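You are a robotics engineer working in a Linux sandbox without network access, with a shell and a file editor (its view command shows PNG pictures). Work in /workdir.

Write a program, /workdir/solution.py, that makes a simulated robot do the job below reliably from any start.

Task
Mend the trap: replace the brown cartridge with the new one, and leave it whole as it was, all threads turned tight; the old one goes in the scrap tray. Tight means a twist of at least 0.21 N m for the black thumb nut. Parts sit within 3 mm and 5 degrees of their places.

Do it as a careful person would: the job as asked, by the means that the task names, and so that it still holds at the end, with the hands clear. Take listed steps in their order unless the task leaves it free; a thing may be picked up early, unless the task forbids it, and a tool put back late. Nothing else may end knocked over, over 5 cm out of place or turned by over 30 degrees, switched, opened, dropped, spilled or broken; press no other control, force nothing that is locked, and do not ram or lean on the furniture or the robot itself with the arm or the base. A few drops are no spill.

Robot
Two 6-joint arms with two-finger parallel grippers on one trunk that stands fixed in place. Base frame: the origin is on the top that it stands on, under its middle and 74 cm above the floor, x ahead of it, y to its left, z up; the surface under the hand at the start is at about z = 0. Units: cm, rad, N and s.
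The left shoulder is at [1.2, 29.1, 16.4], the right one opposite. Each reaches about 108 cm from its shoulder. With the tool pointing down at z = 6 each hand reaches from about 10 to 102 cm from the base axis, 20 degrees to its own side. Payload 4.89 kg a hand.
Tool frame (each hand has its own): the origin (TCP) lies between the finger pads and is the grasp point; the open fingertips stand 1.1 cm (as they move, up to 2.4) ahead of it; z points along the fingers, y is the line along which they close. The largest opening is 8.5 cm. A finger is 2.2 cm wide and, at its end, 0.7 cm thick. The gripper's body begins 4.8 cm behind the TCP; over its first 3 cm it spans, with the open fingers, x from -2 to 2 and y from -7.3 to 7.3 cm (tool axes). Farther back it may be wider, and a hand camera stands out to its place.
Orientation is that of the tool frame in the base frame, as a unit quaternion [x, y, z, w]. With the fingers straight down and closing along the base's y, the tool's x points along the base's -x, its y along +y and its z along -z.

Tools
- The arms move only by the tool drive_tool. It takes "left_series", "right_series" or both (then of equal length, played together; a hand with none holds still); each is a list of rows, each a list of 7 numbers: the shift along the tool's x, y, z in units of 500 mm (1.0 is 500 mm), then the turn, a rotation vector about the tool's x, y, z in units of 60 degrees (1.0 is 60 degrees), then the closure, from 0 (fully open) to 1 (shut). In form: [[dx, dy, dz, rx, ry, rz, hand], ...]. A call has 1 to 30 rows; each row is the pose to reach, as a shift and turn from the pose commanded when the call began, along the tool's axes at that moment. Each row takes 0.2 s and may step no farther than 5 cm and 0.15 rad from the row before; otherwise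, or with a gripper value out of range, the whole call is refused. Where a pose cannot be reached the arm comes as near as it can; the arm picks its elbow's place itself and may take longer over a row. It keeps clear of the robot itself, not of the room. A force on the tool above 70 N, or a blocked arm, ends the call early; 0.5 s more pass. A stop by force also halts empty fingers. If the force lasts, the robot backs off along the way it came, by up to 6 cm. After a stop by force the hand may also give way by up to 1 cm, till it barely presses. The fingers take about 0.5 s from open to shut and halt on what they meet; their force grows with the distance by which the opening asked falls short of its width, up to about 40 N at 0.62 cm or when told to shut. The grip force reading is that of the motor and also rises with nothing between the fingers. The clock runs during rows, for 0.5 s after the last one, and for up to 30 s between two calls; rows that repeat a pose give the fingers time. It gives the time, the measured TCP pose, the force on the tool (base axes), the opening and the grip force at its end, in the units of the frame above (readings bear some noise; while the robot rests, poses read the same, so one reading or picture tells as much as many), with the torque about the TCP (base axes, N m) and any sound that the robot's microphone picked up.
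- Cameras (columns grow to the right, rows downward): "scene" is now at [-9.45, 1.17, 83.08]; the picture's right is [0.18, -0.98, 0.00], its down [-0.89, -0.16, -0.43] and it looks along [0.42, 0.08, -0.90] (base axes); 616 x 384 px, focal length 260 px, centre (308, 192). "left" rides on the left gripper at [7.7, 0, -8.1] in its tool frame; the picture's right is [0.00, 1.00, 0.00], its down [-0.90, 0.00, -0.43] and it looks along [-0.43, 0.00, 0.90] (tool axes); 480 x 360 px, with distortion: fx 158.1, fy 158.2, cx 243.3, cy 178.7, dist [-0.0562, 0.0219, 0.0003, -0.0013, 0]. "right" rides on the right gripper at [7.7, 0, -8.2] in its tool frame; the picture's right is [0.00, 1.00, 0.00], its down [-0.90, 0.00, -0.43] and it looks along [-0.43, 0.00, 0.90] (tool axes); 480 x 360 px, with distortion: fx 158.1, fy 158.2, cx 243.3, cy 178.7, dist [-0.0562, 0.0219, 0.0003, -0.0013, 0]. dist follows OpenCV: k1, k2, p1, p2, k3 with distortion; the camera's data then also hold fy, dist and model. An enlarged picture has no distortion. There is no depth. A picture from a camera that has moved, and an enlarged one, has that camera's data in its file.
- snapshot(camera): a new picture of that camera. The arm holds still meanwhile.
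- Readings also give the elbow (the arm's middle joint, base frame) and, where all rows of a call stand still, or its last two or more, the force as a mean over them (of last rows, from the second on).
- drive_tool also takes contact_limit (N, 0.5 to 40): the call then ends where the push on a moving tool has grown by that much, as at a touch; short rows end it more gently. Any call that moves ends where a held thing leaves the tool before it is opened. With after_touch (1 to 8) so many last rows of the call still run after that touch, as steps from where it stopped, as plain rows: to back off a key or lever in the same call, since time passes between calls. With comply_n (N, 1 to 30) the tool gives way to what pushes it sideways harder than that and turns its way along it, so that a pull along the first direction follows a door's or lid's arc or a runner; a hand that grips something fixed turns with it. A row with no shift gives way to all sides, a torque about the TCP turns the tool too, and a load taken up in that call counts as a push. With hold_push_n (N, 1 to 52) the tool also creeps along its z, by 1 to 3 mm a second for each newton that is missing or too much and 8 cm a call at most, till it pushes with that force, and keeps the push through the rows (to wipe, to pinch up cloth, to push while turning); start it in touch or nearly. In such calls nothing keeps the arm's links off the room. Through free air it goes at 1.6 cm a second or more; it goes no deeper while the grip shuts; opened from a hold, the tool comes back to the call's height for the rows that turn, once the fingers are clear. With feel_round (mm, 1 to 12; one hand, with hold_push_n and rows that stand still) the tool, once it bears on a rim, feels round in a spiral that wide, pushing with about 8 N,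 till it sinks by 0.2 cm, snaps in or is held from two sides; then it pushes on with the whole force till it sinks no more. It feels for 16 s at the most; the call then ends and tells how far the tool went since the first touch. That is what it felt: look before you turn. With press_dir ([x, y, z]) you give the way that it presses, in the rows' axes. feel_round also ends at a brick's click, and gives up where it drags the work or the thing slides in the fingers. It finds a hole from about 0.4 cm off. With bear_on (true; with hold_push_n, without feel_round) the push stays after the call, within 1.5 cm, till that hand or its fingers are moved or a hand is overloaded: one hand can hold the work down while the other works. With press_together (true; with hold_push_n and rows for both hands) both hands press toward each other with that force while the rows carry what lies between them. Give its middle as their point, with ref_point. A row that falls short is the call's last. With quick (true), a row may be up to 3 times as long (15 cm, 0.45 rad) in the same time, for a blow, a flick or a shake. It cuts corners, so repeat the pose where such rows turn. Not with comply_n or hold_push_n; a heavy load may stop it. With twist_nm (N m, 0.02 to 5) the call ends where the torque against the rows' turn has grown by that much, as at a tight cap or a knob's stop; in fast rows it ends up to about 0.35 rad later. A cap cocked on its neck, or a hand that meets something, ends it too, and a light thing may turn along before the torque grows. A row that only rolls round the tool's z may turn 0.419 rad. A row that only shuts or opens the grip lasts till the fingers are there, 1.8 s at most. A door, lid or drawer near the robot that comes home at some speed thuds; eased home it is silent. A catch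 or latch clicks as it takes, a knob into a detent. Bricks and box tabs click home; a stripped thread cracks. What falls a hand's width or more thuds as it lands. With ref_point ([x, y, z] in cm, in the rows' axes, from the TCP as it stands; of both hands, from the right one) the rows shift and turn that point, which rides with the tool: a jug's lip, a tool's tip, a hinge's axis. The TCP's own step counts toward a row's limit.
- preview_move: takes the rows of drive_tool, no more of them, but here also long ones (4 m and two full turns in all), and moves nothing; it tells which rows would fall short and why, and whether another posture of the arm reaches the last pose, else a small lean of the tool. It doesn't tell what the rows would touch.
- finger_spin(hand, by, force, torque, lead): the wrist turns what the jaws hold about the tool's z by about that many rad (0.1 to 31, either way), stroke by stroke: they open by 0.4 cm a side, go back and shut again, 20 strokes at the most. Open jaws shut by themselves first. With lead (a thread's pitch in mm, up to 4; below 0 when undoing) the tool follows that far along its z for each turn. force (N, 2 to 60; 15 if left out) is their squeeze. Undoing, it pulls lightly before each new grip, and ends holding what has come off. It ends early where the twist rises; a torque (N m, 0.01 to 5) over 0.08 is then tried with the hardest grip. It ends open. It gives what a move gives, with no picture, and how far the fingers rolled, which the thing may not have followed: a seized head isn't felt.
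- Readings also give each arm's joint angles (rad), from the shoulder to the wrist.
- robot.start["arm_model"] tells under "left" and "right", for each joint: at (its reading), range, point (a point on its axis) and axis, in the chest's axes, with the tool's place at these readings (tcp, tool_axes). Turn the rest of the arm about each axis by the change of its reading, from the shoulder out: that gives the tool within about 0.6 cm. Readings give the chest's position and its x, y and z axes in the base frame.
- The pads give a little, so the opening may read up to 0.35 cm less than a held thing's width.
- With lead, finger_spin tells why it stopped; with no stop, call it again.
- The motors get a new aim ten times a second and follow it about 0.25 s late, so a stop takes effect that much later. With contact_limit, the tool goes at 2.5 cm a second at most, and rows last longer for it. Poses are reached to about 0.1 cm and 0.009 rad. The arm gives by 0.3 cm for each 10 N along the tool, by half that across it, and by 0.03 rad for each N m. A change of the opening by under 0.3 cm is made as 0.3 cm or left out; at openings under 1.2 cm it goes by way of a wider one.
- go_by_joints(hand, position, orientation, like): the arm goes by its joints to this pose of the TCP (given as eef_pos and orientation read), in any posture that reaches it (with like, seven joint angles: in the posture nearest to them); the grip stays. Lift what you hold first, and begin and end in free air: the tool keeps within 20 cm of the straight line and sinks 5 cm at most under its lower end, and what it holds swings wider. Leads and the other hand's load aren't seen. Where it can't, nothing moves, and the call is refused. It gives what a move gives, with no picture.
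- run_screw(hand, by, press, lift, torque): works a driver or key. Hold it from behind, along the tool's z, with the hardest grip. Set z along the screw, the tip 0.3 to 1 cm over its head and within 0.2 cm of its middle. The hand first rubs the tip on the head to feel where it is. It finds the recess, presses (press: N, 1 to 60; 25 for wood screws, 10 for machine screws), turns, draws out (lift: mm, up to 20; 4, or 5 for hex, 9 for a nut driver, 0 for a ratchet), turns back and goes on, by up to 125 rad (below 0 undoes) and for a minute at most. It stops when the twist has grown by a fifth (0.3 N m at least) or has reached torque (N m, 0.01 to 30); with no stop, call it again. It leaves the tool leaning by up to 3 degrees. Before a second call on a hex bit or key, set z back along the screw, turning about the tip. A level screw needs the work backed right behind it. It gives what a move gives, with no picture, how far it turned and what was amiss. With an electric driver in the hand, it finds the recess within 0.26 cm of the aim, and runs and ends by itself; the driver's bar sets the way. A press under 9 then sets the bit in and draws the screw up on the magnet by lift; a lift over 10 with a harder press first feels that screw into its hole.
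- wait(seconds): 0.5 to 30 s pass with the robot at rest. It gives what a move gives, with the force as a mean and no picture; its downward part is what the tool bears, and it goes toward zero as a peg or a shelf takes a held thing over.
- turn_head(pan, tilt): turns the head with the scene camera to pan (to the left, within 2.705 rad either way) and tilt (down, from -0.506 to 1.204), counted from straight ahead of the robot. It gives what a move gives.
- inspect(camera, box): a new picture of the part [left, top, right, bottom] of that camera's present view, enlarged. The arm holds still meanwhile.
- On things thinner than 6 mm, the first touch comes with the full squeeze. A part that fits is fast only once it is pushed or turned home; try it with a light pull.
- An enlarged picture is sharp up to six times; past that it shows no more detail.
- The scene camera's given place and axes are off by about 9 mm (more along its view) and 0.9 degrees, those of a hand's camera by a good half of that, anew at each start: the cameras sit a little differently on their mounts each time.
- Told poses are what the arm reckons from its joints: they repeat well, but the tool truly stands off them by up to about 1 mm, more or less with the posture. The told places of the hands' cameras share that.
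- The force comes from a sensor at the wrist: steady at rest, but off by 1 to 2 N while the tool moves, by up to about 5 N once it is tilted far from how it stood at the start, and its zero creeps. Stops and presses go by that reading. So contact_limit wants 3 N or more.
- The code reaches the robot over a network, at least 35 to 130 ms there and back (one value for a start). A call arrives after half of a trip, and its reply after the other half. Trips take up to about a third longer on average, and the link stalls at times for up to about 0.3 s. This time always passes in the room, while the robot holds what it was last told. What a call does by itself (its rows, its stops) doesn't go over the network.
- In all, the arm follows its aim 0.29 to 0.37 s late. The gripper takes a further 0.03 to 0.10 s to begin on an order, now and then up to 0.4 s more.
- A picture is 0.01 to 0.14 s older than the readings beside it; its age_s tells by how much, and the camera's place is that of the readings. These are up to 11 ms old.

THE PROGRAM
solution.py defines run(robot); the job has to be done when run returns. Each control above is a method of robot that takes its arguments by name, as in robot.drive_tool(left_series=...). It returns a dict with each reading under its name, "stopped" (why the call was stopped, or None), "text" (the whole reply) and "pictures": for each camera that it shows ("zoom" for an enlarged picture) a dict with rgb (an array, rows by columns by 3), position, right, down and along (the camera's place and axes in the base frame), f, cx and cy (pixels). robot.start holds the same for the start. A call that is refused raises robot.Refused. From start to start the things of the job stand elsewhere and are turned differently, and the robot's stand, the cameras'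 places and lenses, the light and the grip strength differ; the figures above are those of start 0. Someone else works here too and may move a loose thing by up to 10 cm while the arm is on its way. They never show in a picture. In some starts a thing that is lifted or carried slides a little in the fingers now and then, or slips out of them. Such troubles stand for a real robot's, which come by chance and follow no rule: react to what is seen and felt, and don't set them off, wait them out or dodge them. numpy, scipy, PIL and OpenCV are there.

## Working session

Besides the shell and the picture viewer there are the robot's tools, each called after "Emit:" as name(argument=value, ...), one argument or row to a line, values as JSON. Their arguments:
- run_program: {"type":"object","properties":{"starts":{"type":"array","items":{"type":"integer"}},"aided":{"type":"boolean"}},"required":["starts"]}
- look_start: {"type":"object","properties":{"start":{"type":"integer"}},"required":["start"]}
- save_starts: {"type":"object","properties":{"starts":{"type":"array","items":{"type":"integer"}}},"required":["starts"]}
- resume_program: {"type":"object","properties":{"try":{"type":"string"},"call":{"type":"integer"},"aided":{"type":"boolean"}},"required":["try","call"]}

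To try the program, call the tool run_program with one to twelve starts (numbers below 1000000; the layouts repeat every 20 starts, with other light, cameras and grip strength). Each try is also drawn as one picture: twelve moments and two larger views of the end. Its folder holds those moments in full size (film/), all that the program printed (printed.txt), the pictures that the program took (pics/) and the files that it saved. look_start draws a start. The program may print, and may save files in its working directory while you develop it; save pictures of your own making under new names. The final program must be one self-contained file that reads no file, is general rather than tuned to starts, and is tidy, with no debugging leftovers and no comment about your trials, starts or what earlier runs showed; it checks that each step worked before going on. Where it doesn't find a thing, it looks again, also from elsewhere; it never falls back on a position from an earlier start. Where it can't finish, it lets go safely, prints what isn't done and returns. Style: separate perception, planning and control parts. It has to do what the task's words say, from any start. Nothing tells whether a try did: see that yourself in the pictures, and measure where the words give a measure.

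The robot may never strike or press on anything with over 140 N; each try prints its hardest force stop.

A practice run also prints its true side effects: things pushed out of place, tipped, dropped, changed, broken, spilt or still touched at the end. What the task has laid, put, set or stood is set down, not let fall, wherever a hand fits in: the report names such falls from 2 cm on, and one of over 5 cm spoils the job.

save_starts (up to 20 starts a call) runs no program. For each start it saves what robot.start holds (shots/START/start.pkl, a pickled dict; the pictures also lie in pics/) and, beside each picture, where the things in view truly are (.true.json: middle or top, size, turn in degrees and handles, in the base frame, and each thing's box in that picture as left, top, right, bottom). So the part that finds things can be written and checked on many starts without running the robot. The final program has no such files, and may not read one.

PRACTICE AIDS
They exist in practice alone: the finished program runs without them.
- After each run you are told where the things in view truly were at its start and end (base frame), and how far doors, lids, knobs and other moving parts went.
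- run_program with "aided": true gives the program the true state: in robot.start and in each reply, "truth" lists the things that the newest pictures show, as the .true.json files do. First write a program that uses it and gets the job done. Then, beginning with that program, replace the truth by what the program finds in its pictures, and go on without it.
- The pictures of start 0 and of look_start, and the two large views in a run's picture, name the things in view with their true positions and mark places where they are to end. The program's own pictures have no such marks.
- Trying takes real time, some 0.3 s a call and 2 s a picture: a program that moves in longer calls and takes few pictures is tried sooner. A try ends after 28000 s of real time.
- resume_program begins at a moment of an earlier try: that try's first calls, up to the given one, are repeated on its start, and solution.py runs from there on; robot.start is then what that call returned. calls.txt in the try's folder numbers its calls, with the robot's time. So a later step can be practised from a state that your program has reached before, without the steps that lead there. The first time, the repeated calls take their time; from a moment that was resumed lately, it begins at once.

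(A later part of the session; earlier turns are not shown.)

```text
truly, at the end (base frame, cm): new cartridge middle [17.7, -13.1, 4.8], turned 124.0 degrees; clear trap hood middle [23.5, 5.0, 6.8], turned -90.0 degrees; red clamp bar middle [23.5, 5.0, 10.9], turned -90.0 degrees; black thumb nut middle [23.5, 9.4, 12.4], turned -90.0 degrees; black thumb nut middle [23.5, 0.6, 12.4], turned -90.0 degrees; brown cartridge middle [23.5, 5.0, 6.1], turned -90.0 degrees; scrap tray top [25.5, 29.0, 0.4], turned -90.0 degrees; knurled union nut middle [18.5, -19.7, 1.9], turned -90.0 degrees; hose nipple middle [23.3, -20.0, 2.6], turned -90.0 degrees; centring ring middle [27.9, -20.0, 1.8], turned -90.0 degrees; knurled union nut middle [18.5, -26.3, 1.9], turned -90.0 degrees; blanking plug middle [23.3, -26.0, 2.6], turned -90.0 degrees; cream stem knob middle [31.9, -20.0, 2.8], turned -90.0 degrees; centring ring middle [27.9, -26.0, 1.8], turned -90.0 degrees; fittings board middle [28.5, -23.0, 1.5], turned -90.0 degrees; cream stem knob middle [31.9, -26.0, 2.8], turned -90.0 degrees
   TRUTH [('new cartr', [11.5, -5.7, 2.8], 124.0, 0)]
   TRUTH [('new cartr', [11.5, -5.7, 2.8], 124.0, 0)]
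   TRUTH [('new cartr', [17.7, -13.1, 2.8], 124.0, 0)]
MOVED late
   TRUTH [('new cartr', [17.7, -13.1, 2.8], 124.0, 0)]
   TRUTH [('new cartr', [17.7, -13.1, 2.8], 124.0, 0)]
grip         t=36.8 pos=[ 17.7  -13.2    5.03] e=[ 0.   -0.1   0.03] yaw=1.57 rv=[ 0.001 -0.001  0.001] w=3.93 g=41.5 F=[ 0.16 -0.15  1.25] T=[0.04 0.   0.  ]
carry        t=38.0 pos=[ 17.69 -13.22   7.99] e=[-0.01 -0.12 -0.01] yaw=1.57 rv=[ 0.001 -0.001  0.001] w=3.93 g=41.5 F=[ 0.  -0.6 -0.3] T=[ 0.09  0.02 -0.02]
   TRUTH [('new cartr', [17.7, -13.1, 5.7], 124.0, 0)]
carry        t=39.8 pos=[ 17.68 -13.17  20.02] e=[-0.02 -0.07  0.02] yaw=1.57 rv=[ 0.001 -0.001  0.001] w=3.93 g=41.6 F=[ 0.2 -0.4 -0.4] T=[ 0.06  0.04 -0.01]
   TRUTH [('new cartr', [17.7, -13.1, 17.8], 124.0, 0)]
carry        t=42.3 pos=[17.47 12.94 19.88] e=[-0.03 -0.06 -0.12] yaw=1.57 rv=[ 0.003 -0.     0.001] w=3.93 g=41.5 F=[ 0.1 -0.8  0.3] T=[ 0.11  0.   -0.02]
carry        t=44.7 pos=[ 17.68 -13.18  19.96] e=[-0.02 -0.08 -0.04] yaw=1.57 rv=[ 0.001 -0.001  0.001] w=3.93 g=41.3 F=[0.1 0.1 0.1] T=[-0.02  0.04 -0.01]
   TRUTH [('new cartr', [17.7, -13.1, 17.7], 124.0, 0)]
carry        t=46.6 pos=[ 17.68 -13.21   7.01] e=[-0.02 -0.11  0.01] yaw=1.57 rv=[ 0.001 -0.001  0.001] w=3.93 g=42.2 F=[-0.4  0.   0.8] T=[ 0.   -0.06  0.  ]

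start 19: the program ran to its end; ended at 37 s after 31 calls; force stops 0; side effects: tr new is still touched; picture: runs/010_start19/film.png
truly, at the start (base frame, cm): new cartridge middle [38.7, 0.4, 2.8], turned 94.0 degrees; clear trap hood middle [28.5, -5.0, 6.8], turned -90.0 degrees; red clamp bar middle [28.5, -5.0, 10.9], turned -90.0 degrees; black thumb nut middle [28.5, -0.6, 12.4], turned -90.0 degrees; black thumb nut middle [28.5, -9.4, 12.4], turned -90.0 degrees; brown cartridge middle [28.5, -5.0, 6.1], turned -90.0 degrees; scrap tray top [30.5, 19.0, 0.4], turned -90.0 degrees; cream stem knob middle [43.5, -30.0, 2.8], turned 90.0 degrees; leaflet middle [55.3, -0.9, 13.3], turned -84.0 degrees; cream stem knob middle [36.9, -30.0, 2.8], turned -90.0 degrees; cream stem knob middle [43.5, -36.0, 2.8], turned 90.0 degrees; cream stem knob middle [36.9, -36.0, 2.8], turned -90.0 degrees; fittings board middle [33.5, -33.0, 1.5], turned -90.0 degrees; centring ring middle [32.9, -30.0, 1.8], turned -90.0 degrees; centring ring middle [32.9, -36.0, 1.8], turned -90.0 degrees; hose nipple middle [28.3, -30.0, 2.6], turned -90.0 degrees
truly, at the end (base frame, cm): new cartridge middle [38.6, 0.4, 4.7], turned 95.0 degrees; clear trap hood middle [28.5, -5.0, 6.8], turned -90.0 degrees; red clamp bar middle [28.5, -5.0, 10.9], turned -90.0 degrees; black thumb nut middle [28.5, -0.6, 12.4], turned -90.0 degrees; black thumb nut middle [28.5, -9.4, 12.4], turned -90.0 degrees; brown cartridge middle [28.5, -5.0, 6.1], turned -90.0 degrees; scrap tray top [30.5, 19.0, 0.4], turned -90.0 degrees; leaflet middle [55.3, -0.9, 13.3], turned -84.0 degrees; scrap tray middle [30.5, 19.0, 2.0], turned -90.0 degrees; cream stem knob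 middle [36.9, -30.0, 2.8], turned -90.0 degrees; cream stem knob middle [43.5, -30.0, 2.8], turned 90.0 degrees; centring ring middle [32.9, -30.0, 1.8], turned -90.0 degrees; hose nipple middle [28.3, -30.0, 2.6], turned -90.0 degrees; fittings board middle [33.5, -33.0, 1.5], turned -90.0 degrees; knurled union nut middle [23.5, -29.7, 1.9], turned -90.0 degrees; cream stem knob middle [36.9, -36.0, 2.8], turned -90.0 degrees
   TRUTH [('new cartr', [38.7, 0.4, 2.8], 94.0, 0)]
   TRUTH [('new cartr', [38.7, 0.4, 2.8], 94.0, 0)]
   TRUTH [('new cartr', [38.7, 0.4, 2.8], 94.0, 0)]
grip         t=29.1 pos=[38.64  0.45  5.07] e=[-0.06  0.05  0.07] yaw=-2.00 rv=[ 0.001 -0.002 -0.003] w=3.97 g=44.7 F=[0.9  0.47 1.91] T=[-0.13 -0.01  0.01]
carry        t=30.2 pos=[38.66  0.43  8.03] e=[-0.04  0.03  0.03] yaw=-2.00 rv=[ 0.001  0.003 -0.003] w=3.97 g=44.9 F=[ 0.6  0.4 -0.3] T=[-0.06  0.08 -0.02]
   TRUTH [('new cartr', [38.6, 0.4, 5.7], 95.0, 0)]
carry        t=31.8 pos=[38.63  0.38 20.04] e=[-0.07 -0.02  0.04] yaw=-2.00 rv=[ 0.001  0.003 -0.003] w=3.97 g=44.7 F=[-0.3  0.4 -0.6] T=[-0.04 -0.02 -0.01]
   TRUTH [('new cartr', [38.6, 0.4, 17.7], 95.0, 0)]
carry        t=33.8 pos=[22.43  2.98 19.97] e=[-0.07 -0.02 -0.03] yaw=-2.00 rv=[ 0.001  0.003 -0.003] w=3.97 g=45.0 F=[ 0.2 -0.1 -0.5] T=[0.03 0.03 0.01]
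carry        t=35.7 pos=[38.7   0.4  19.98] e=[ 0.    0.   -0.02] yaw=-2.00 rv=[ 0.001  0.003 -0.003] w=3.97 g=44.4 F=[0.  1.  0.2] T=[-0.15  0.01  0.  ]
   TRUTH [('new cartr', [38.7, 0.4, 17.7], 95.0, 0)]
carry        t=37.4 pos=[38.67  0.42  7.05] e=[-0.03  0.02  0.05] yaw=-2.00 rv=[ 0.001  0.003 -0.003] w=3.97 g=44.7 F=[0.  0.4 0.6] T=[-0.05  0.    0.01]
```

```bash
cd /workdir; for d in $(ls -d runs/* | tail -12); do echo == $d $(stat -c %y $d/printed.txt); cut -c1-170 $d/printed.txt | sed -e 's/ e=.*yaw/ yaw/' -e 's/rv=\[[^]]*\]//' -e 's/T=\[.*//' ; done | head -230
```

```text
== runs/010_start1 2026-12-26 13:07:18.200049818 +0000
   TRUTH [('new cartr', [40.0, -12.2, 2.8], 8.0, 0)]
   TRUTH [('new cartr', [40.0, -12.2, 2.8], 8.0, 0)]
   TRUTH [('new cartr', [40.0, -12.2, 2.8], 8.0, 0)]
grip         t=29.7 pos=[ 39.96 -12.25   5.01] yaw=2.58  w=3.95 g=44.1 F=[-0.49 -0.3   1.03] 
carry        t=30.9 pos=[ 39.92 -12.27   7.96] yaw=2.58  w=3.95 g=43.8 F=[-0.3 -0.7  0. ] 
   TRUTH [('new cartr', [40.0, -12.3, 5.7], 7.0, 0)]
carry        t=32.6 pos=[ 39.95 -12.25  20.02] yaw=2.58  w=3.95 g=43.5 F=[-0.8 -0.6 -0.5] 
   TRUTH [('new cartr', [40.0, -12.3, 17.7], 7.0, 0)]
carry        t=34.9 pos=[22.45  2.93 19.95] yaw=2.58  w=3.95 g=44.0 F=[-0.2 -1.   0.1] 
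carry        t=37.1 pos=[ 39.93 -12.22  19.98] yaw=2.58  w=3.95 g=43.4 F=[-0.4 -0.4  0.4] 
   TRUTH [('new cartr', [40.0, -12.3, 17.7], 7.0, 0)]
carry        t=39.0 pos=[ 39.95 -12.23   6.99] yaw=2.58  w=3.95 g=43.8 F=[-0.3 -0.6  0.6] 
== runs/010_start11 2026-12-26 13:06:12.906272866 +0000
   TRUTH [('new cartr', [15.5, 0.2, 2.8], -22.0, 0)]
   TRUTH [('new cartr', [15.5, 0.2, 2.8], -22.0, 0)]
   TRUTH [('new cartr', [15.5, 0.2, 2.8], -22.0, 0)]
grip         t=28.0 pos=[15.53  0.18  6.67] yaw=1.57  w=4.0 g=40.8 F=[-0.42 -0.85  2.27] 
carry        t=29.1 pos=[15.58  0.22  8.09] yaw=1.57  w=4.0 g=41.0 F=[ 0.2 -0.2 -0.3] 
   TRUTH [('new cartr', [15.5, 0.2, 4.2], -22.0, 1)]
carry        t=30.7 pos=[15.58  0.25 20.12] yaw=1.57  w=4.0 g=40.8 F=[ 0.4  0.3 -0.5] 
   TRUTH [('new cartr', [15.6, 0.2, 16.2], -22.0, 1)]
carry        t=32.5 pos=[17.62 13.07 20.02] yaw=1.57  w=4.0 g=41.2 F=[ 0.1 -0.2 -0.5] 
carry        t=34.3 pos=[15.64  0.24 20.12] yaw=1.57  w=4.0 g=40.9 F=[ 0.4  0.3 -0.2] 
   TRUTH [('new cartr', [15.6, 0.2, 16.2], -22.0, 1)]
carry        t=36.1 pos=[15.62  0.17  7.1 ] yaw=1.57  w=4.0 g=40.3 F=[0.4 0.  0. ] 
== runs/010_start12 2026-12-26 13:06:09.772437445 +0000
   TRUTH [('new cartr', [33.8, 4.1, 2.8], -74.0, 0)]
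   TRUTH [('new cartr', [33.8, 4.1, 2.8], -74.0, 0)]
   TRUTH [('new cartr', [33.8, 4.1, 2.8], -74.0, 0)]
grip         t=27.9 pos=[33.84  4.1   5.03] yaw=-2.00  w=3.97 g=42.9 F=[1.09 0.32 1.2 ] 
carry        t=29.0 pos=[33.85  4.08  8.  ] yaw=-2.00  w=3.97 g=43.0 F=[ 1.5 -0.3 -0.2] 
   TRUTH [('new cartr', [33.8, 4.1, 5.7], -74.0, 0)]
carry        t=30.5 pos=[33.79  4.05 20.  ] yaw=-2.00  w=3.97 g=43.0 F=[ 1.   0.1 -0.5] 
   TRUTH [('new cartr', [33.7, 4.1, 17.7], -74.0, 0)]
carry        t=32.5 pos=[17.69  7.88 20.02] yaw=-2.00  w=3.97 g=42.4 F=[ 1.5  0.4 -0.4] 
carry        t=34.4 pos=[33.81  4.02 19.97] yaw=-2.00  w=3.97 g=42.8 F=[ 0.8  0.  -0.5] 
   TRUTH [('new cartr', [33.8, 4.0, 17.7], -74.0, 0)]
carry        t=36.1 pos=[33.81  4.04  6.99] yaw=-2.00  w=3.97 g=42.8 F=[1.3 0.4 0.5] 
== runs/010_start13 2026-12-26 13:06:46.549289590 +0000
   TRUTH [('new cartr', [16.7, -17.6, 2.8], -60.0, 0)]
   TRUTH [('new cartr', [16.7, -17.6, 2.8], -60.0, 0)]
   TRUTH [('new cartr', [16.7, -17.6, 2.8], -60.0, 0)]
grip         t=28.4 pos=[ 16.66 -17.6    4.98] yaw=1.57  w=3.98 g=40.0 F=[0.59 0.19 0.29] 
carry        t=29.5 pos=[ 16.66 -17.6    7.98] yaw=1.57  w=3.98 g=39.6 F=[ 0.5  0.  -0.4] 
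   TRUTH [('new cartr', [16.7, -17.6, 5.7], -60.0, 0)]
carry        t=31.1 pos=[ 16.69 -17.6   19.97] yaw=1.57  w=3.98 g=39.9 F=[ 0.2  0.5 -1.2] 
   TRUTH [('new cartr', [16.7, -17.6, 17.7], -60.0, 0)]
carry        t=33.3 pos=[22.43  3.   19.99] yaw=1.57  w=3.98 g=39.8 F=[ 0.9  0.2 -0.5] 
carry        t=35.5 pos=[ 16.71 -17.61  19.96] yaw=1.57  w=3.98 g=39.7 F=[ 0.4  0.2 -0.9] 
   TRUTH [('new cartr', [16.7, -17.6, 17.7], -60.0, 0)]
carry        t=37.3 pos=[ 16.7  -17.66   7.04] yaw=1.57  w=3.98 g=39.6 F=[0.6 0.5 0.1] 
== runs/010_start17 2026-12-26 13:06:56.287839335 +0000
   TRUTH [('new cartr', [11.5, -5.7, 2.8], 124.0, 0)]
   TRUTH [('new cartr', [11.5, -5.7, 2.8], 124.0, 0)]
   TRUTH [('new cartr', [17.7, -13.1, 2.8], 124.0, 0)]
MOVED late
   TRUTH [('new cartr', [17.7, -13.1, 2.8], 124.0, 0)]
   TRUTH [('new cartr', [17.7, -13.1, 2.8], 124.0, 0)]
grip         t=36.8 pos=[ 17.7  -13.2    5.03] yaw=1.57  w=3.93 g=41.5 F=[ 0.16 -0.15  1.25] 
carry        t=38.0 pos=[ 17.69 -13.22   7.99] yaw=1.57  w=3.93 g=41.5 F=[ 0.  -0.6 -0.3] 
   TRUTH [('new cartr', [17.7, -13.1, 5.7], 124.0, 0)]
carry        t=39.8 pos=[ 17.68 -13.17  20.02] yaw=1.57  w=3.93 g=41.6 F=[ 0.2 -0.4 -0.4] 
   TRUTH [('new cartr', [17.7, -13.1, 17.8], 124.0, 0)]
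carry        t=42.3 pos=[17.47 12.94 19.88] yaw=1.57  w=3.93 g=41.5 F=[ 0.1 -0.8  0.3] 
carry        t=44.7 pos=[ 17.68 -13.18  19.96] yaw=1.57  w=3.93 g=41.3 F=[0.1 0.1 0.1] 
   TRUTH [('new cartr', [17.7, -13.1, 17.7], 124.0, 0)]
carry        t=46.6 pos=[ 17.68 -13.21   7.01] yaw=1.57  w=3.93 g=42.2 F=[-0.4  0.   0.8] 
== runs/010_start19 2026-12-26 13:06:45.745876655 +0000
   TRUTH [('new cartr', [38.7, 0.4, 2.8], 94.0, 0)]
   TRUTH [('new cartr', [38.7, 0.4, 2.8], 94.0, 0)]
   TRUTH [('new cartr', [38.7, 0.4, 2.8], 94.0, 0)]
grip         t=29.1 pos=[38.64  0.45  5.07] yaw=-2.00  w=3.97 g=44.7 F=[0.9  0.47 1.91] 
carry        t=30.2 pos=[38.66  0.43  8.03] yaw=-2.00  w=3.97 g=44.9 F=[ 0.6  0.4 -0.3] 
   TRUTH [('new cartr', [38.6, 0.4, 5.7], 95.0, 0)]
carry        t=31.8 pos=[38.63  0.38 20.04] yaw=-2.00  w=3.97 g=44.7 F=[-0.3  0.4 -0.6] 
   TRUTH [('new cartr', [38.6, 0.4, 17.7], 95.0, 0)]
carry        t=33.8 pos=[22.43  2.98 19.97] yaw=-2.00  w=3.97 g=45.0 F=[ 0.2 -0.1 -0.5] 
carry        t=35.7 pos=[38.7   0.4  19.98] yaw=-2.00  w=3.97 g=44.4 F=[0.  1.  0.2] 
   TRUTH [('new cartr', [38.7, 0.4, 17.7], 95.0, 0)]
carry        t=37.4 pos=[38.67  0.42  7.05] yaw=-2.00  w=3.97 g=44.7 F=[0.  0.4 0.6] 
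== runs/010_start2 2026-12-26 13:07:11.734806144 +0000
   TRUTH [('new cartr', [41.7, -5.6, 2.8], -87.0, 0)]
   TRUTH [('new cartr', [41.7, -5.6, 2.8], -87.0, 0)]
   TRUTH [('new cartr', [41.7, -5.6, 2.8], -87.0, 0)]
grip         t=28.0 pos=[41.72 -5.63  4.99] yaw=3.10  w=3.96 g=42.1 F=[0.29 0.13 0.66] 
carry        t=29.1 pos=[41.67 -5.65  7.95] yaw=3.10  w=3.96 g=42.9 F=[ 0.4  0.  -0.4] 
   TRUTH [('new cartr', [41.7, -5.7, 5.7], -87.0, 0)]
carry        t=30.7 pos=[41.69 -5.66 19.96] yaw=3.10  w=3.96 g=42.8 F=[ 0.6  0.1 -1.1] 
   TRUTH [('new cartr', [41.7, -5.7, 17.7], -87.0, 0)]
carry        t=32.9 pos=[22.51  2.91 19.91] yaw=3.10  w=3.92 g=40.9 F=[ 1.  -0.3 -0.8] 
carry        t=35.1 pos=[41.71 -5.68 20.01] yaw=3.10  w=3.92 g=41.5 F=[ 0.5 -0.2  0. ] 
   TRUTH [('new cartr', [41.7, -5.7, 17.5], -82.0, 0)]
carry        t=36.9 pos=[41.65 -5.61  6.97] yaw=3.10  w=3.92 g=41.9 F=[ 0.4 -0.1 -0.1] 
== runs/010_start4 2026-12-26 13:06:45.844847026 +0000
   TRUTH [('new cartr', [39.4, -5.3, 2.8], 163.0, 0)]
   TRUTH [('new cartr', [39.4, -5.3, 2.8], 163.0, 0)]
   TRUTH [('new cartr', [39.4, -5.3, 2.8], 163.0, 0)]
grip         t=27.0 pos=[39.38 -5.31  5.01] yaw=3.11  w=3.96 g=38.8 F=[-0.28  0.04  0.63] 
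carry        t=28.1 pos=[39.36 -5.32  8.03] yaw=3.11  w=3.96 g=38.5 F=[ 0.2  0.2 -0.2] 
   TRUTH [('new cartr', [39.4, -5.3, 5.7], 163.0, 0)]
carry        t=29.7 pos=[39.39 -5.33 20.01] yaw=3.11  w=3.96 g=38.7 F=[-0.3  0.1 -0.6] 
   TRUTH [('new cartr', [39.5, -5.3, 17.8], 163.0, 0)]
carry        t=31.6 pos=[22.48  2.97 20.04] yaw=3.11  w=3.96 g=38.6 F=[ 0.   0.2 -0.7] 
carry        t=33.5 pos=[39.41 -5.32 19.99] yaw=3.11  w=3.96 g=38.1 F=[-0.7  0.6 -0.9] 
   TRUTH [('new cartr', [39.4, -5.3, 17.7], 163.0, 0)]
carry        t=35.3 pos=[39.41 -5.29  7.03] yaw=3.11  w=3.96 g=38.4 F=[-0.1  0.4 -0.2] 
== runs/010_start5 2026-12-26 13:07:15.846009394 +0000
   TRUTH [('new cartr', [6.6, -11.2, 2.8], 131.0, 0)]
   TRUTH [('new cartr', [6.6, -11.2, 2.8], 131.0, 0)]
   TRUTH [('new cartr', [6.6, -11.2, 2.8], 131.0, 0)]
grip         t=29.8 pos=[  6.59 -11.19   5.03] yaw=1.57  w=3.96 g=44.3 F=[0.06 0.07 0.53] 
carry        t=30.9 pos=[  6.57 -11.23   7.98] yaw=1.57  w=3.96 g=45.0 F=[ 0.   0.  -0.9] 
   TRUTH [('new cartr', [6.6, -11.3, 5.7], 131.0, 0)]
carry        t=32.6 pos=[  6.57 -11.16  19.96] yaw=1.57  w=3.96 g=44.6 F=[ 0.2 -0.1 -0.7] 
   TRUTH [('new cartr', [6.6, -11.2, 17.7], 131.0, 0)]
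carry        t=34.8 pos=[22.54  3.03 19.94] yaw=1.57  w=3.96 g=44.1 F=[-0.4 -0.2 -0.6] 
carry        t=37.0 pos=[  6.58 -11.13  20.01] yaw=1.57  w=3.92 g=43.5 F=[ 0.6  0.3 -0.4] 
   TRUTH [('new cartr', [6.6, -11.2, 17.3], 124.0, 0)]
carry        t=38.8 pos=[  6.56 -11.23   7.01] yaw=1.57  w=3.92 g=42.9 F=[ 0.4  0.4 -0.5] 
== runs/010_start7 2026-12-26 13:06:11.148557019 +0000
   TRUTH [('new cartr', [23.5, 12.3, 2.8], -87.0, 0)]
   TRUTH [('new cartr', [23.5, 12.3, 2.8], -87.0, 0)]
   TRUTH [('new cartr', [23.5, 12.3, 2.8], -87.0, 0)]
grip         t=29.2 pos=[23.56 12.3   5.02] yaw=-1.57  w=4.0 g=39.1 F=[-0.1   0.1   0.37] 
carry        t=30.3 pos=[23.5  12.34  7.98] yaw=-1.57  w=4.0 g=39.4 F=[ 0.1  0.5 -1. ] 
   TRUTH [('new cartr', [23.5, 12.3, 5.7], -86.0, 0)]
carry        t=31.9 pos=[23.52 12.32 20.04] yaw=-1.57  w=4.0 g=39.6 F=[-0.1  0.1 -1. ] 
   TRUTH [('new cartr', [23.5, 12.3, 17.8], -86.0, 0)]
carry        t=33.4 pos=[17.48  7.98 20.03] yaw=-1.57  w=4.0 g=39.1 F=[ 0.4  0.5 -0.6] 
carry        t=34.7 pos=[23.56 12.34 19.98] yaw=-1.57  w=4.0 g=39.7 F=[ 0.   0.3 -0.9] 
   TRUTH [('new cartr', [23.5, 12.3, 17.7], -86.0, 0)]
carry        t=36.5 pos=[23.49 12.34  7.03] yaw=-1.57  w=4.0 g=39.5 F=[ 0.   0.  -0.2] 
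== runs/010_start8 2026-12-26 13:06:15.183491165 +0000
   TRUTH [('new cartr', [14.3, -19.8, 2.8], 23.0, 0)]
   TRUTH [('new cartr', [14.3, -19.8, 2.8], 23.0, 0)]
   TRUTH [('new cartr', [14.3, -19.8, 2.8], 23.0, 0)]
grip         t=29.5 pos=[ 14.26 -19.82   5.07] yaw=1.57  w=4.0 g=36.9 F=[-0.08 -0.13  0.98] 
carry        t=30.6 pos=[ 14.25 -19.86   8.03] yaw=1.57  w=4.0 g=37.0 F=[-0.2 -0.1 -0.6] 
   TRUTH [('new cartr', [14.2, -19.8, 5.7], 23.0, 0)]
carry        t=32.3 pos=[ 14.28 -19.82  20.  ] yaw=1.57  w=4.0 g=36.1 F=[-1.1 -0.3 -0.5] 
   TRUTH [('new cartr', [14.3, -19.8, 17.7], 23.0, 0)]
carry        t=34.8 pos=[22.5   2.99 20.  ] yaw=1.57  w=4.0 g=36.3 F=[-0.2 -0.7 -0.6] 
carry        t=37.2 pos=[ 14.24 -19.77  19.99] yaw=1.57  w=4.0 g=36.6 F=[-0.1  0.6 -0.6] 
   TRUTH [('new cartr', [14.3, -19.7, 17.7], 23.0, 0)]
carry        t=39.1 pos=[ 14.25 -19.83   7.05] yaw=1.57  w=3.97 g=35.5 F=[ 0.2 -0.3  0.5] 
== runs/010_start9 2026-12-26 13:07:13.543979148 +0000
   TRUTH [('new cartr', [11.8, -12.2, 2.8], -94.0, 0)]
   TRUTH [('new cartr', [11.8, -12.2, 2.8], -94.0, 0)]
   TRUTH [('new cartr', [11.8, -12.2, 2.8], -94.0, 0)]
grip         t=28.2 pos=[ 11.79 -12.19   5.06] yaw=1.57  w=3.98 g=38.9 F=[0.31 0.37 0.75] 
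carry        t=29.4 pos=[ 11.77 -12.24   8.03] yaw=1.57  w=3.98 g=39.1 F=[ 0.1  1.1 -0.2] 
   TRUTH [('new cartr', [11.8, -12.3, 5.7], -94.0, 0)]
carry        t=31.1 pos=[ 11.8  -12.21  20.03] yaw=1.57  w=3.98 g=38.8 F=[ 0.1  0.3 -0.2] 
   TRUTH [('new cartr', [11.8, -12.2, 17.7], -94.0, 0)]
carry        t=33.3 pos=[17.48  7.99 19.98] yaw=1.57  w=3.98 g=38.7 F=[ 0.3  0.3 -0.4] 
carry        t=35.4 pos=[ 11.8  -12.16  19.95] yaw=1.57  w=3.98 g=39.0 F=[ 0.6  0.7 -0.3] 
   TRUTH [('new cartr', [11.8, -12.2, 17.7], -99.0, 0)]
carry        t=37.2 pos=[ 11.77 -12.25   7.01] yaw=1.57  w=3.98 g=38.8 F=[0.7 0.7 0.2] 
```

```bash
cd /workdir; ls; cat dev/base.py; cat dev/e8.py; cat tmp/mont.py; ls runs/010_start1 runs/010_start1/pics
```

```text
dev
pics
runs
shots
solution.py
start0
tmp
import numpy as np, cv2, json, time
from scipy.spatial.transform import Rotation as R
DOWN = R.from_quat([0, 1, 0, 0])
def upright(yaw): return R.from_euler('z', yaw) * DOWN
class Arm:
    def __init__(s, robot, side):
        s.robot, s.side = robot, side
        s.truth = []
        s.note(robot.start)
        s.closure = float(np.clip(1 - s.width / 8.5, 0, 1)) if s.grip < 5 else 1.0
        s.sync()
    def sync(s):
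        s.cp=s.pos.copy(); s.cr=s.rot
        j=s.last[s.side+'_joint angles']
        guess=j[0]-j[6] if s.side=='right' else j[6]-j[0]
        y=np.arctan2(*(-s.rot.apply([1,0,0]))[[1,0]])
        s.yaw=y+2*np.pi*round((guess-y)/(2*np.pi))
    def note(s, r):
        if s.side + '_eef_pos' in r:
            s.last = r
            s.pos = np.array(r[s.side + '_eef_pos'], float)
            s.rot = R.from_quat(r[s.side + '_orientation'])
            s.width = r[s.side + '_width']; s.grip = r[s.side + '_finger_force']
            s.force = np.array(r.get(s.side + '_mean force',r[s.side + '_contact_force'])); s.torque = np.array(r[s.side + '_torque'])
        if r.get('truth'): s.truth = r['truth']
        return r
    def show(s, tag=''):
        print(f"{tag:12s} t={s.last['time']} pos={s.pos} e={np.round(s.pos-s.cp,2)} yaw={s.yaw:.2f} rv={np.round((s.rot*upright(s.yaw).inv()).as_rotvec(),3)} w={s.width} g={s.grip} F={s.force} T={s.torque}")
        extra=[l for l in s.last['text'].split('\n') if not l.startswith(('left','right','chest','head','time'))]
        if extra: print('      ',extra)
    def drive(s, rows, **kw):
        return s.note(s.robot.drive_tool(**{s.side + '_series': [[float(v) for v in r] for r in rows]}, **kw))
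    def move(s, pos=None, yaw=None, step=4.0, turn=0.14, hold=1, **kw):
        pos=s.cp.copy() if pos is None else np.array(pos,float); yaw=s.yaw if yaw is None else yaw
        n = int(max(1, np.ceil(np.linalg.norm(pos-s.cp) / step), np.ceil(abs(yaw-s.yaw) / turn)))
        way=[(s.cp+(pos-s.cp)*k/n, s.yaw+(yaw-s.yaw)*k/n) for k in range(1,n+1)]+[(pos,yaw)]*hold
        while way:
            part,way=way[:30],way[30:]
            rows=[]
            for p,y in part:
                w=(s.cr.inv()*upright(s.yaw)).as_rotvec()+[0,0,-(y-s.yaw)] if abs(y-s.yaw)>3 else (s.cr.inv()*upright(y)).as_rotvec()
                rows.append([*(s.cr.inv().apply(p-s.cp)/50),*(w/np.radians(60)),s.closure])
            r=s.drive(rows,**kw)
            if r['stopped'] or 'hold_push_n' in kw or 'comply_n' in kw: s.sync(); return r
            s.cp,s.yaw=part[-1][0].copy(),part[-1][1]; s.cr=upright(s.yaw)
        return r
    def jaws(s, width):
        s.closure = float(np.clip(1 - width / 8.5, 0, 1))
        r=s.drive([[0] * 6 + [s.closure]] * 3)
        if r['stopped']: s.sync()
        return r
    def zoom(s, pt, half, name=None):
        cam = s.rot.inv().apply(np.asarray(pt) - s.pos) - [7.7, 0, -8.1]
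        z = cam @ [-0.428, 0, 0.904]
        u = 243.3 + 158.1 * cam[1] / z; v = 178.7 + 158.1 * (cam @ [-0.904, 0, -0.428]) / z
        h = max(30, 158.1 * half / z); w = h * 4 / 3
        u = np.clip(u, w, 480 - w); v = np.clip(v, h, 360 - h)
        r = s.note(s.robot.inspect(camera=s.side, box=[int(u - w), int(v - h), int(u + w), int(v + h)]))
        return r['pictures']['zoom']
    def snap(s): return s.note(s.robot.snapshot(camera=s.side))['pictures'][s.side]
def things(t,name):
    return [x for x in t if x['name']==name]
def tr(a,name):
    print('   TRUTH',[(x['name'][:9],x['centre'],x['yaw'],x['tilt']) for x in a.truth if name in x['name'] and 'centre' in x])
def run(robot):
    def Z(p,z): return np.array([p[0],p[1],z],float)
    T=np.array(things(robot.start['truth'],'red clamp bar')[0]['centre']); T[2]=0
    l = Arm(robot,'left')
    l.move([50,36,44],0)
    r=robot.turn_head(pan=0.0,tilt=1.15)
    p=robot.snapshot(camera='scene')['pictures']['scene']
    pts=np.array([[x,y,0] for x in (2,56) for y in (-42,42)])-p['position']
    u=p['cx']+p['f']*(pts@p['right'])/(pts@p['along']); v=p['cy']+p['f']*(pts@p['down'])/(pts@p['along'])
    r=robot.inspect(camera='scene',box=[int(u.min()),int(v.min()),int(u.max()),int(v.max())])
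    log={'T':T.tolist(),'t0':r['truth']}
    a=Arm(robot,'right')
    a.move([a.pos[0],a.pos[1],max(34,a.pos[2])],0); a.move(Z(T,34))
    a.move(Z(T,19),-np.pi/2)
    for y in (-np.pi/2,0,np.pi/2,np.pi):
        a.move(None,y,turn=0.41); a.zoom(Z(T,9),8)
    tr(a,'new')
    P=np.array(things(a.truth,'new cartridge')[0]['centre']) if things(a.truth,'new cartridge') else np.array(things(log['t0'],'new cartridge')[0]['centre'])
    for it in range(3):
        d=P-T; yaw=np.arctan2(d[1],d[0])+np.pi
        if yaw>3.4: yaw-=2*np.pi
        if yaw<-2.0: yaw=-2.0
        if P[0]<18: yaw=np.pi/2 if P[1]<T[1]-3 else -np.pi/2
        a.move(None,yaw,turn=0.41); a.move(Z(P,19)); a.zoom(Z(P,3),9); tr(a,'new')
        Q=np.array(things(a.truth,'new cartridge')[0]['centre'])
        if np.linalg.norm(Q-P)>0.3: P=Q; print('MOVED'); continue
        a.jaws(6.0); a.move(Z(P,9.5)); a.zoom(Z(P,3),5); tr(a,'new')
        Q=np.array(things(a.truth,'new cartridge')[0]['centre']) if things(a.truth,'new cartridge') else P+5
        if np.linalg.norm(Q-P)>0.3: P=Q; print('MOVED late'); a.move(Z(a.cp,19)); continue
        break
    a.move(Z(P,5),contact_limit=6); a.jaws(0); a.show('grip')
    for q in (Z(P,8),Z(P,20),Z(T+[-6,8,0],20),Z(P,20),Z(P,7)):
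        a.move(q); a.show('carry')
        if q[2]>7 and q[0]==P[0] or a.last['stopped'] or a.width<3: a.zoom(a.pos-[0,0,2.2],4.5); tr(a,'new')
        if a.width<3: a.snap(); tr(a,'new'); break
    json.dump(log,open('log.json','w'))
import sys,cv2,numpy as np,os
def mont(files,cols,out,w=480):
    ims=[]
    for f in files:
        im=cv2.imread(f); h=int(w*0.75)
        s=min(w/im.shape[1],h/im.shape[0]); im=cv2.resize(im,None,fx=s,fy=s,interpolation=cv2.INTER_AREA)
        c=np.zeros((h,w,3),np.uint8); c[:im.shape[0],:im.shape[1]]=im[:h,:w]
        p=f.split('/'); cv2.putText(c,(p[1] if len(p)>2 else '')+' '+os.path.basename(f)[:-4],(3,14),0,0.45,(0,255,255),1); ims.append(c)
    while len(ims)%cols: ims.append(np.zeros_like(ims[0]))
    cv2.imwrite(out,np.vstack([np.hstack(ims[i:i+cols]) for i in range(0,len(ims),cols)]))
if __name__=='__main__':
    mont(sys.argv[3:],int(sys.argv[1]),'/workdir/tmp/a.png',int(sys.argv[2]))
runs/010_start1:
calls.txt
film
film.png
log.json
pics
printed.txt
solution.py

runs/010_start1/pics:
000_left.json
000_left.png
000_right.json
000_right.png
000_scene.json
000_scene.png
003_scene.json
003_scene.png
004_zoom.json
004_zoom.png
010_zoom.json
010_zoom.png
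012_zoom.json
012_zoom.png
014_zoom.json
014_zoom.png
017_zoom.json
017_zoom.png
021_zoom.json
021_zoom.png
024_zoom.json
024_zoom.png
029_zoom.json
029_zoom.png
031_zoom.json
031_zoom.png
035_zoom.json
035_zoom.png
```

View /workdir/start0/pics/000_scene.png

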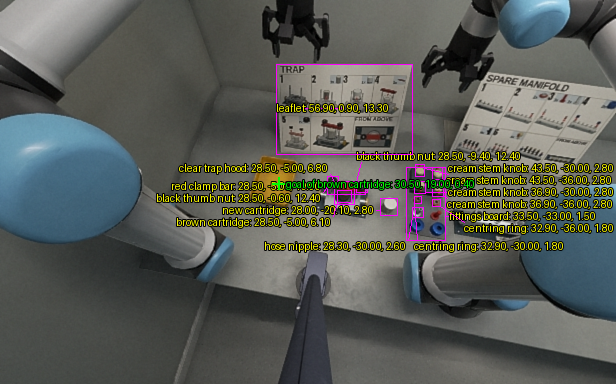

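```bash
cd /workdir; python3 tmp/mont.py 3 616 $(for s in 1 2 4 5 7 8 9 11 12 13 17 19; do echo runs/010_start$s/pics/004_zoom.png; done); cat runs/010_start1/pics/004_zoom.json; cat runs/010_start1/pics/010_zoom.json; head -c 2500 runs/010_start1/log.json
```

```text
{"position": [-9.51, -0.0, 82.95], "right": [0.0004, -1.0, 0.0], "down": [-0.9121, -0.0004, -0.4099], "along": [0.4099, 0.0002, -0.9121], "f": 588.1, "cx": 309.1, "cy": 181.3, "age_s": 0.08}{"position": [28.47, 2.64, 26.99], "right": [1.0, 0.0031, -0.0013], "down": [0.0034, -0.9025, 0.4306], "along": [0.0001, -0.4306, -0.9025], "f": 429.0, "cx": 240.1, "cy": 199.4, "age_s": 0.094}{"T": [28.5, -5.0, 0.0], "t0": [{"name": "new cartridge", "centre": [40.0, -12.2, 2.8], "size": [4.0, 4.0, 5.5], "yaw": 8.0, "tilt": 0, "foot_top_z": [0.0, 5.5]}, {"name": "clear trap hood", "centre": [28.5, -5.0, 6.8], "size": [5.8, 5.8, 7.0], "yaw": -90.0, "tilt": 0, "foot_top_z": [3.3, 10.3]}, {"name": "red clamp bar", "centre": [28.5, -5.0, 10.9], "size": [11.6, 2.4, 1.2], "yaw": -90.0, "tilt": 0, "foot_top_z": [10.3, 11.5]}, {"name": "black thumb nut", "centre": [28.5, -0.6, 12.4], "size": [3.0, 3.0, 1.8], "yaw": -90.0, "tilt": 0, "foot_top_z": [11.5, 13.3]}, {"name": "black thumb nut", "centre": [28.5, -9.4, 12.4], "size": [3.0, 3.0, 1.8], "yaw": -90.0, "tilt": 0, "foot_top_z": [11.5, 13.3]}, {"name": "brown cartridge", "centre": [28.5, -5.0, 6.1], "size": [4.0, 4.0, 5.5], "yaw": -90.0, "tilt": 0, "foot_top_z": [3.3, 8.8]}, {"name": "scrap tray", "top": [30.5, 19.0, 0.4], "size": [12.4, 16.4], "yaw": -90.0}, {"name": "leaflet", "centre": [61.7, -10.8, 13.3], "size": [42.0, 19.3, 26.5], "yaw": -91.0, "tilt": 0, "foot_top_z": [0.0, 26.5]}, {"name": "cream stem knob", "centre": [43.5, -36.0, 2.8], "size": [2.9, 4.0, 3.9], "yaw":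 90.0, "tilt": 0, "foot_top_z": [0.8, 4.7]}, {"name": "cream stem knob", "centre": [43.5, -30.0, 2.8], "size": [2.9, 4.0, 3.9], "yaw": 90.0, "tilt": 0, "foot_top_z": [0.8, 4.7]}, {"name": "leaflet", "centre": [61.9, -62.0, 13.3], "size": [42.0, 19.3, 26.5], "yaw": -90.0, "tilt": 0, "foot_top_z": [0.0, 26.5]}, {"name": "cream stem knob", "centre": [36.9, -36.0, 2.8], "size": [2.9, 4.0, 3.9], "yaw": -90.0, "tilt": 0, "foot_top_z": [0.8, 4.7]}, {"name": "cream stem knob", "centre": [36.9, -30.0, 2.8], "size": [2.9, 4.0, 3.9], "yaw": -90.0, "tilt": 0, "foot_top_z": [0.8, 4.7]}, {"name": "fittings board", "centre": [33.5, -33.0, 1.5], "size": [12.4, 25.0, 2.9], "yaw": -90.0, "tilt": 0, "foot_top_z": [0.0, 2.9]}, {"name": "centring ring", "centre": [32.9, -36.0, 1.8], "size": [2.6, 2.6, 1.2], "yaw": -90.0, "tilt": 0, "foot_top_z": [1.2, 2.4]}, {"name": "centring ring", "centre": [32.9, -30.0, 1.8], "size": [2.6, 2.6, 1.2], "yaw": -90.0, "tilt": 0, "foot_top_z": [1.2, 2.4]}]}
```

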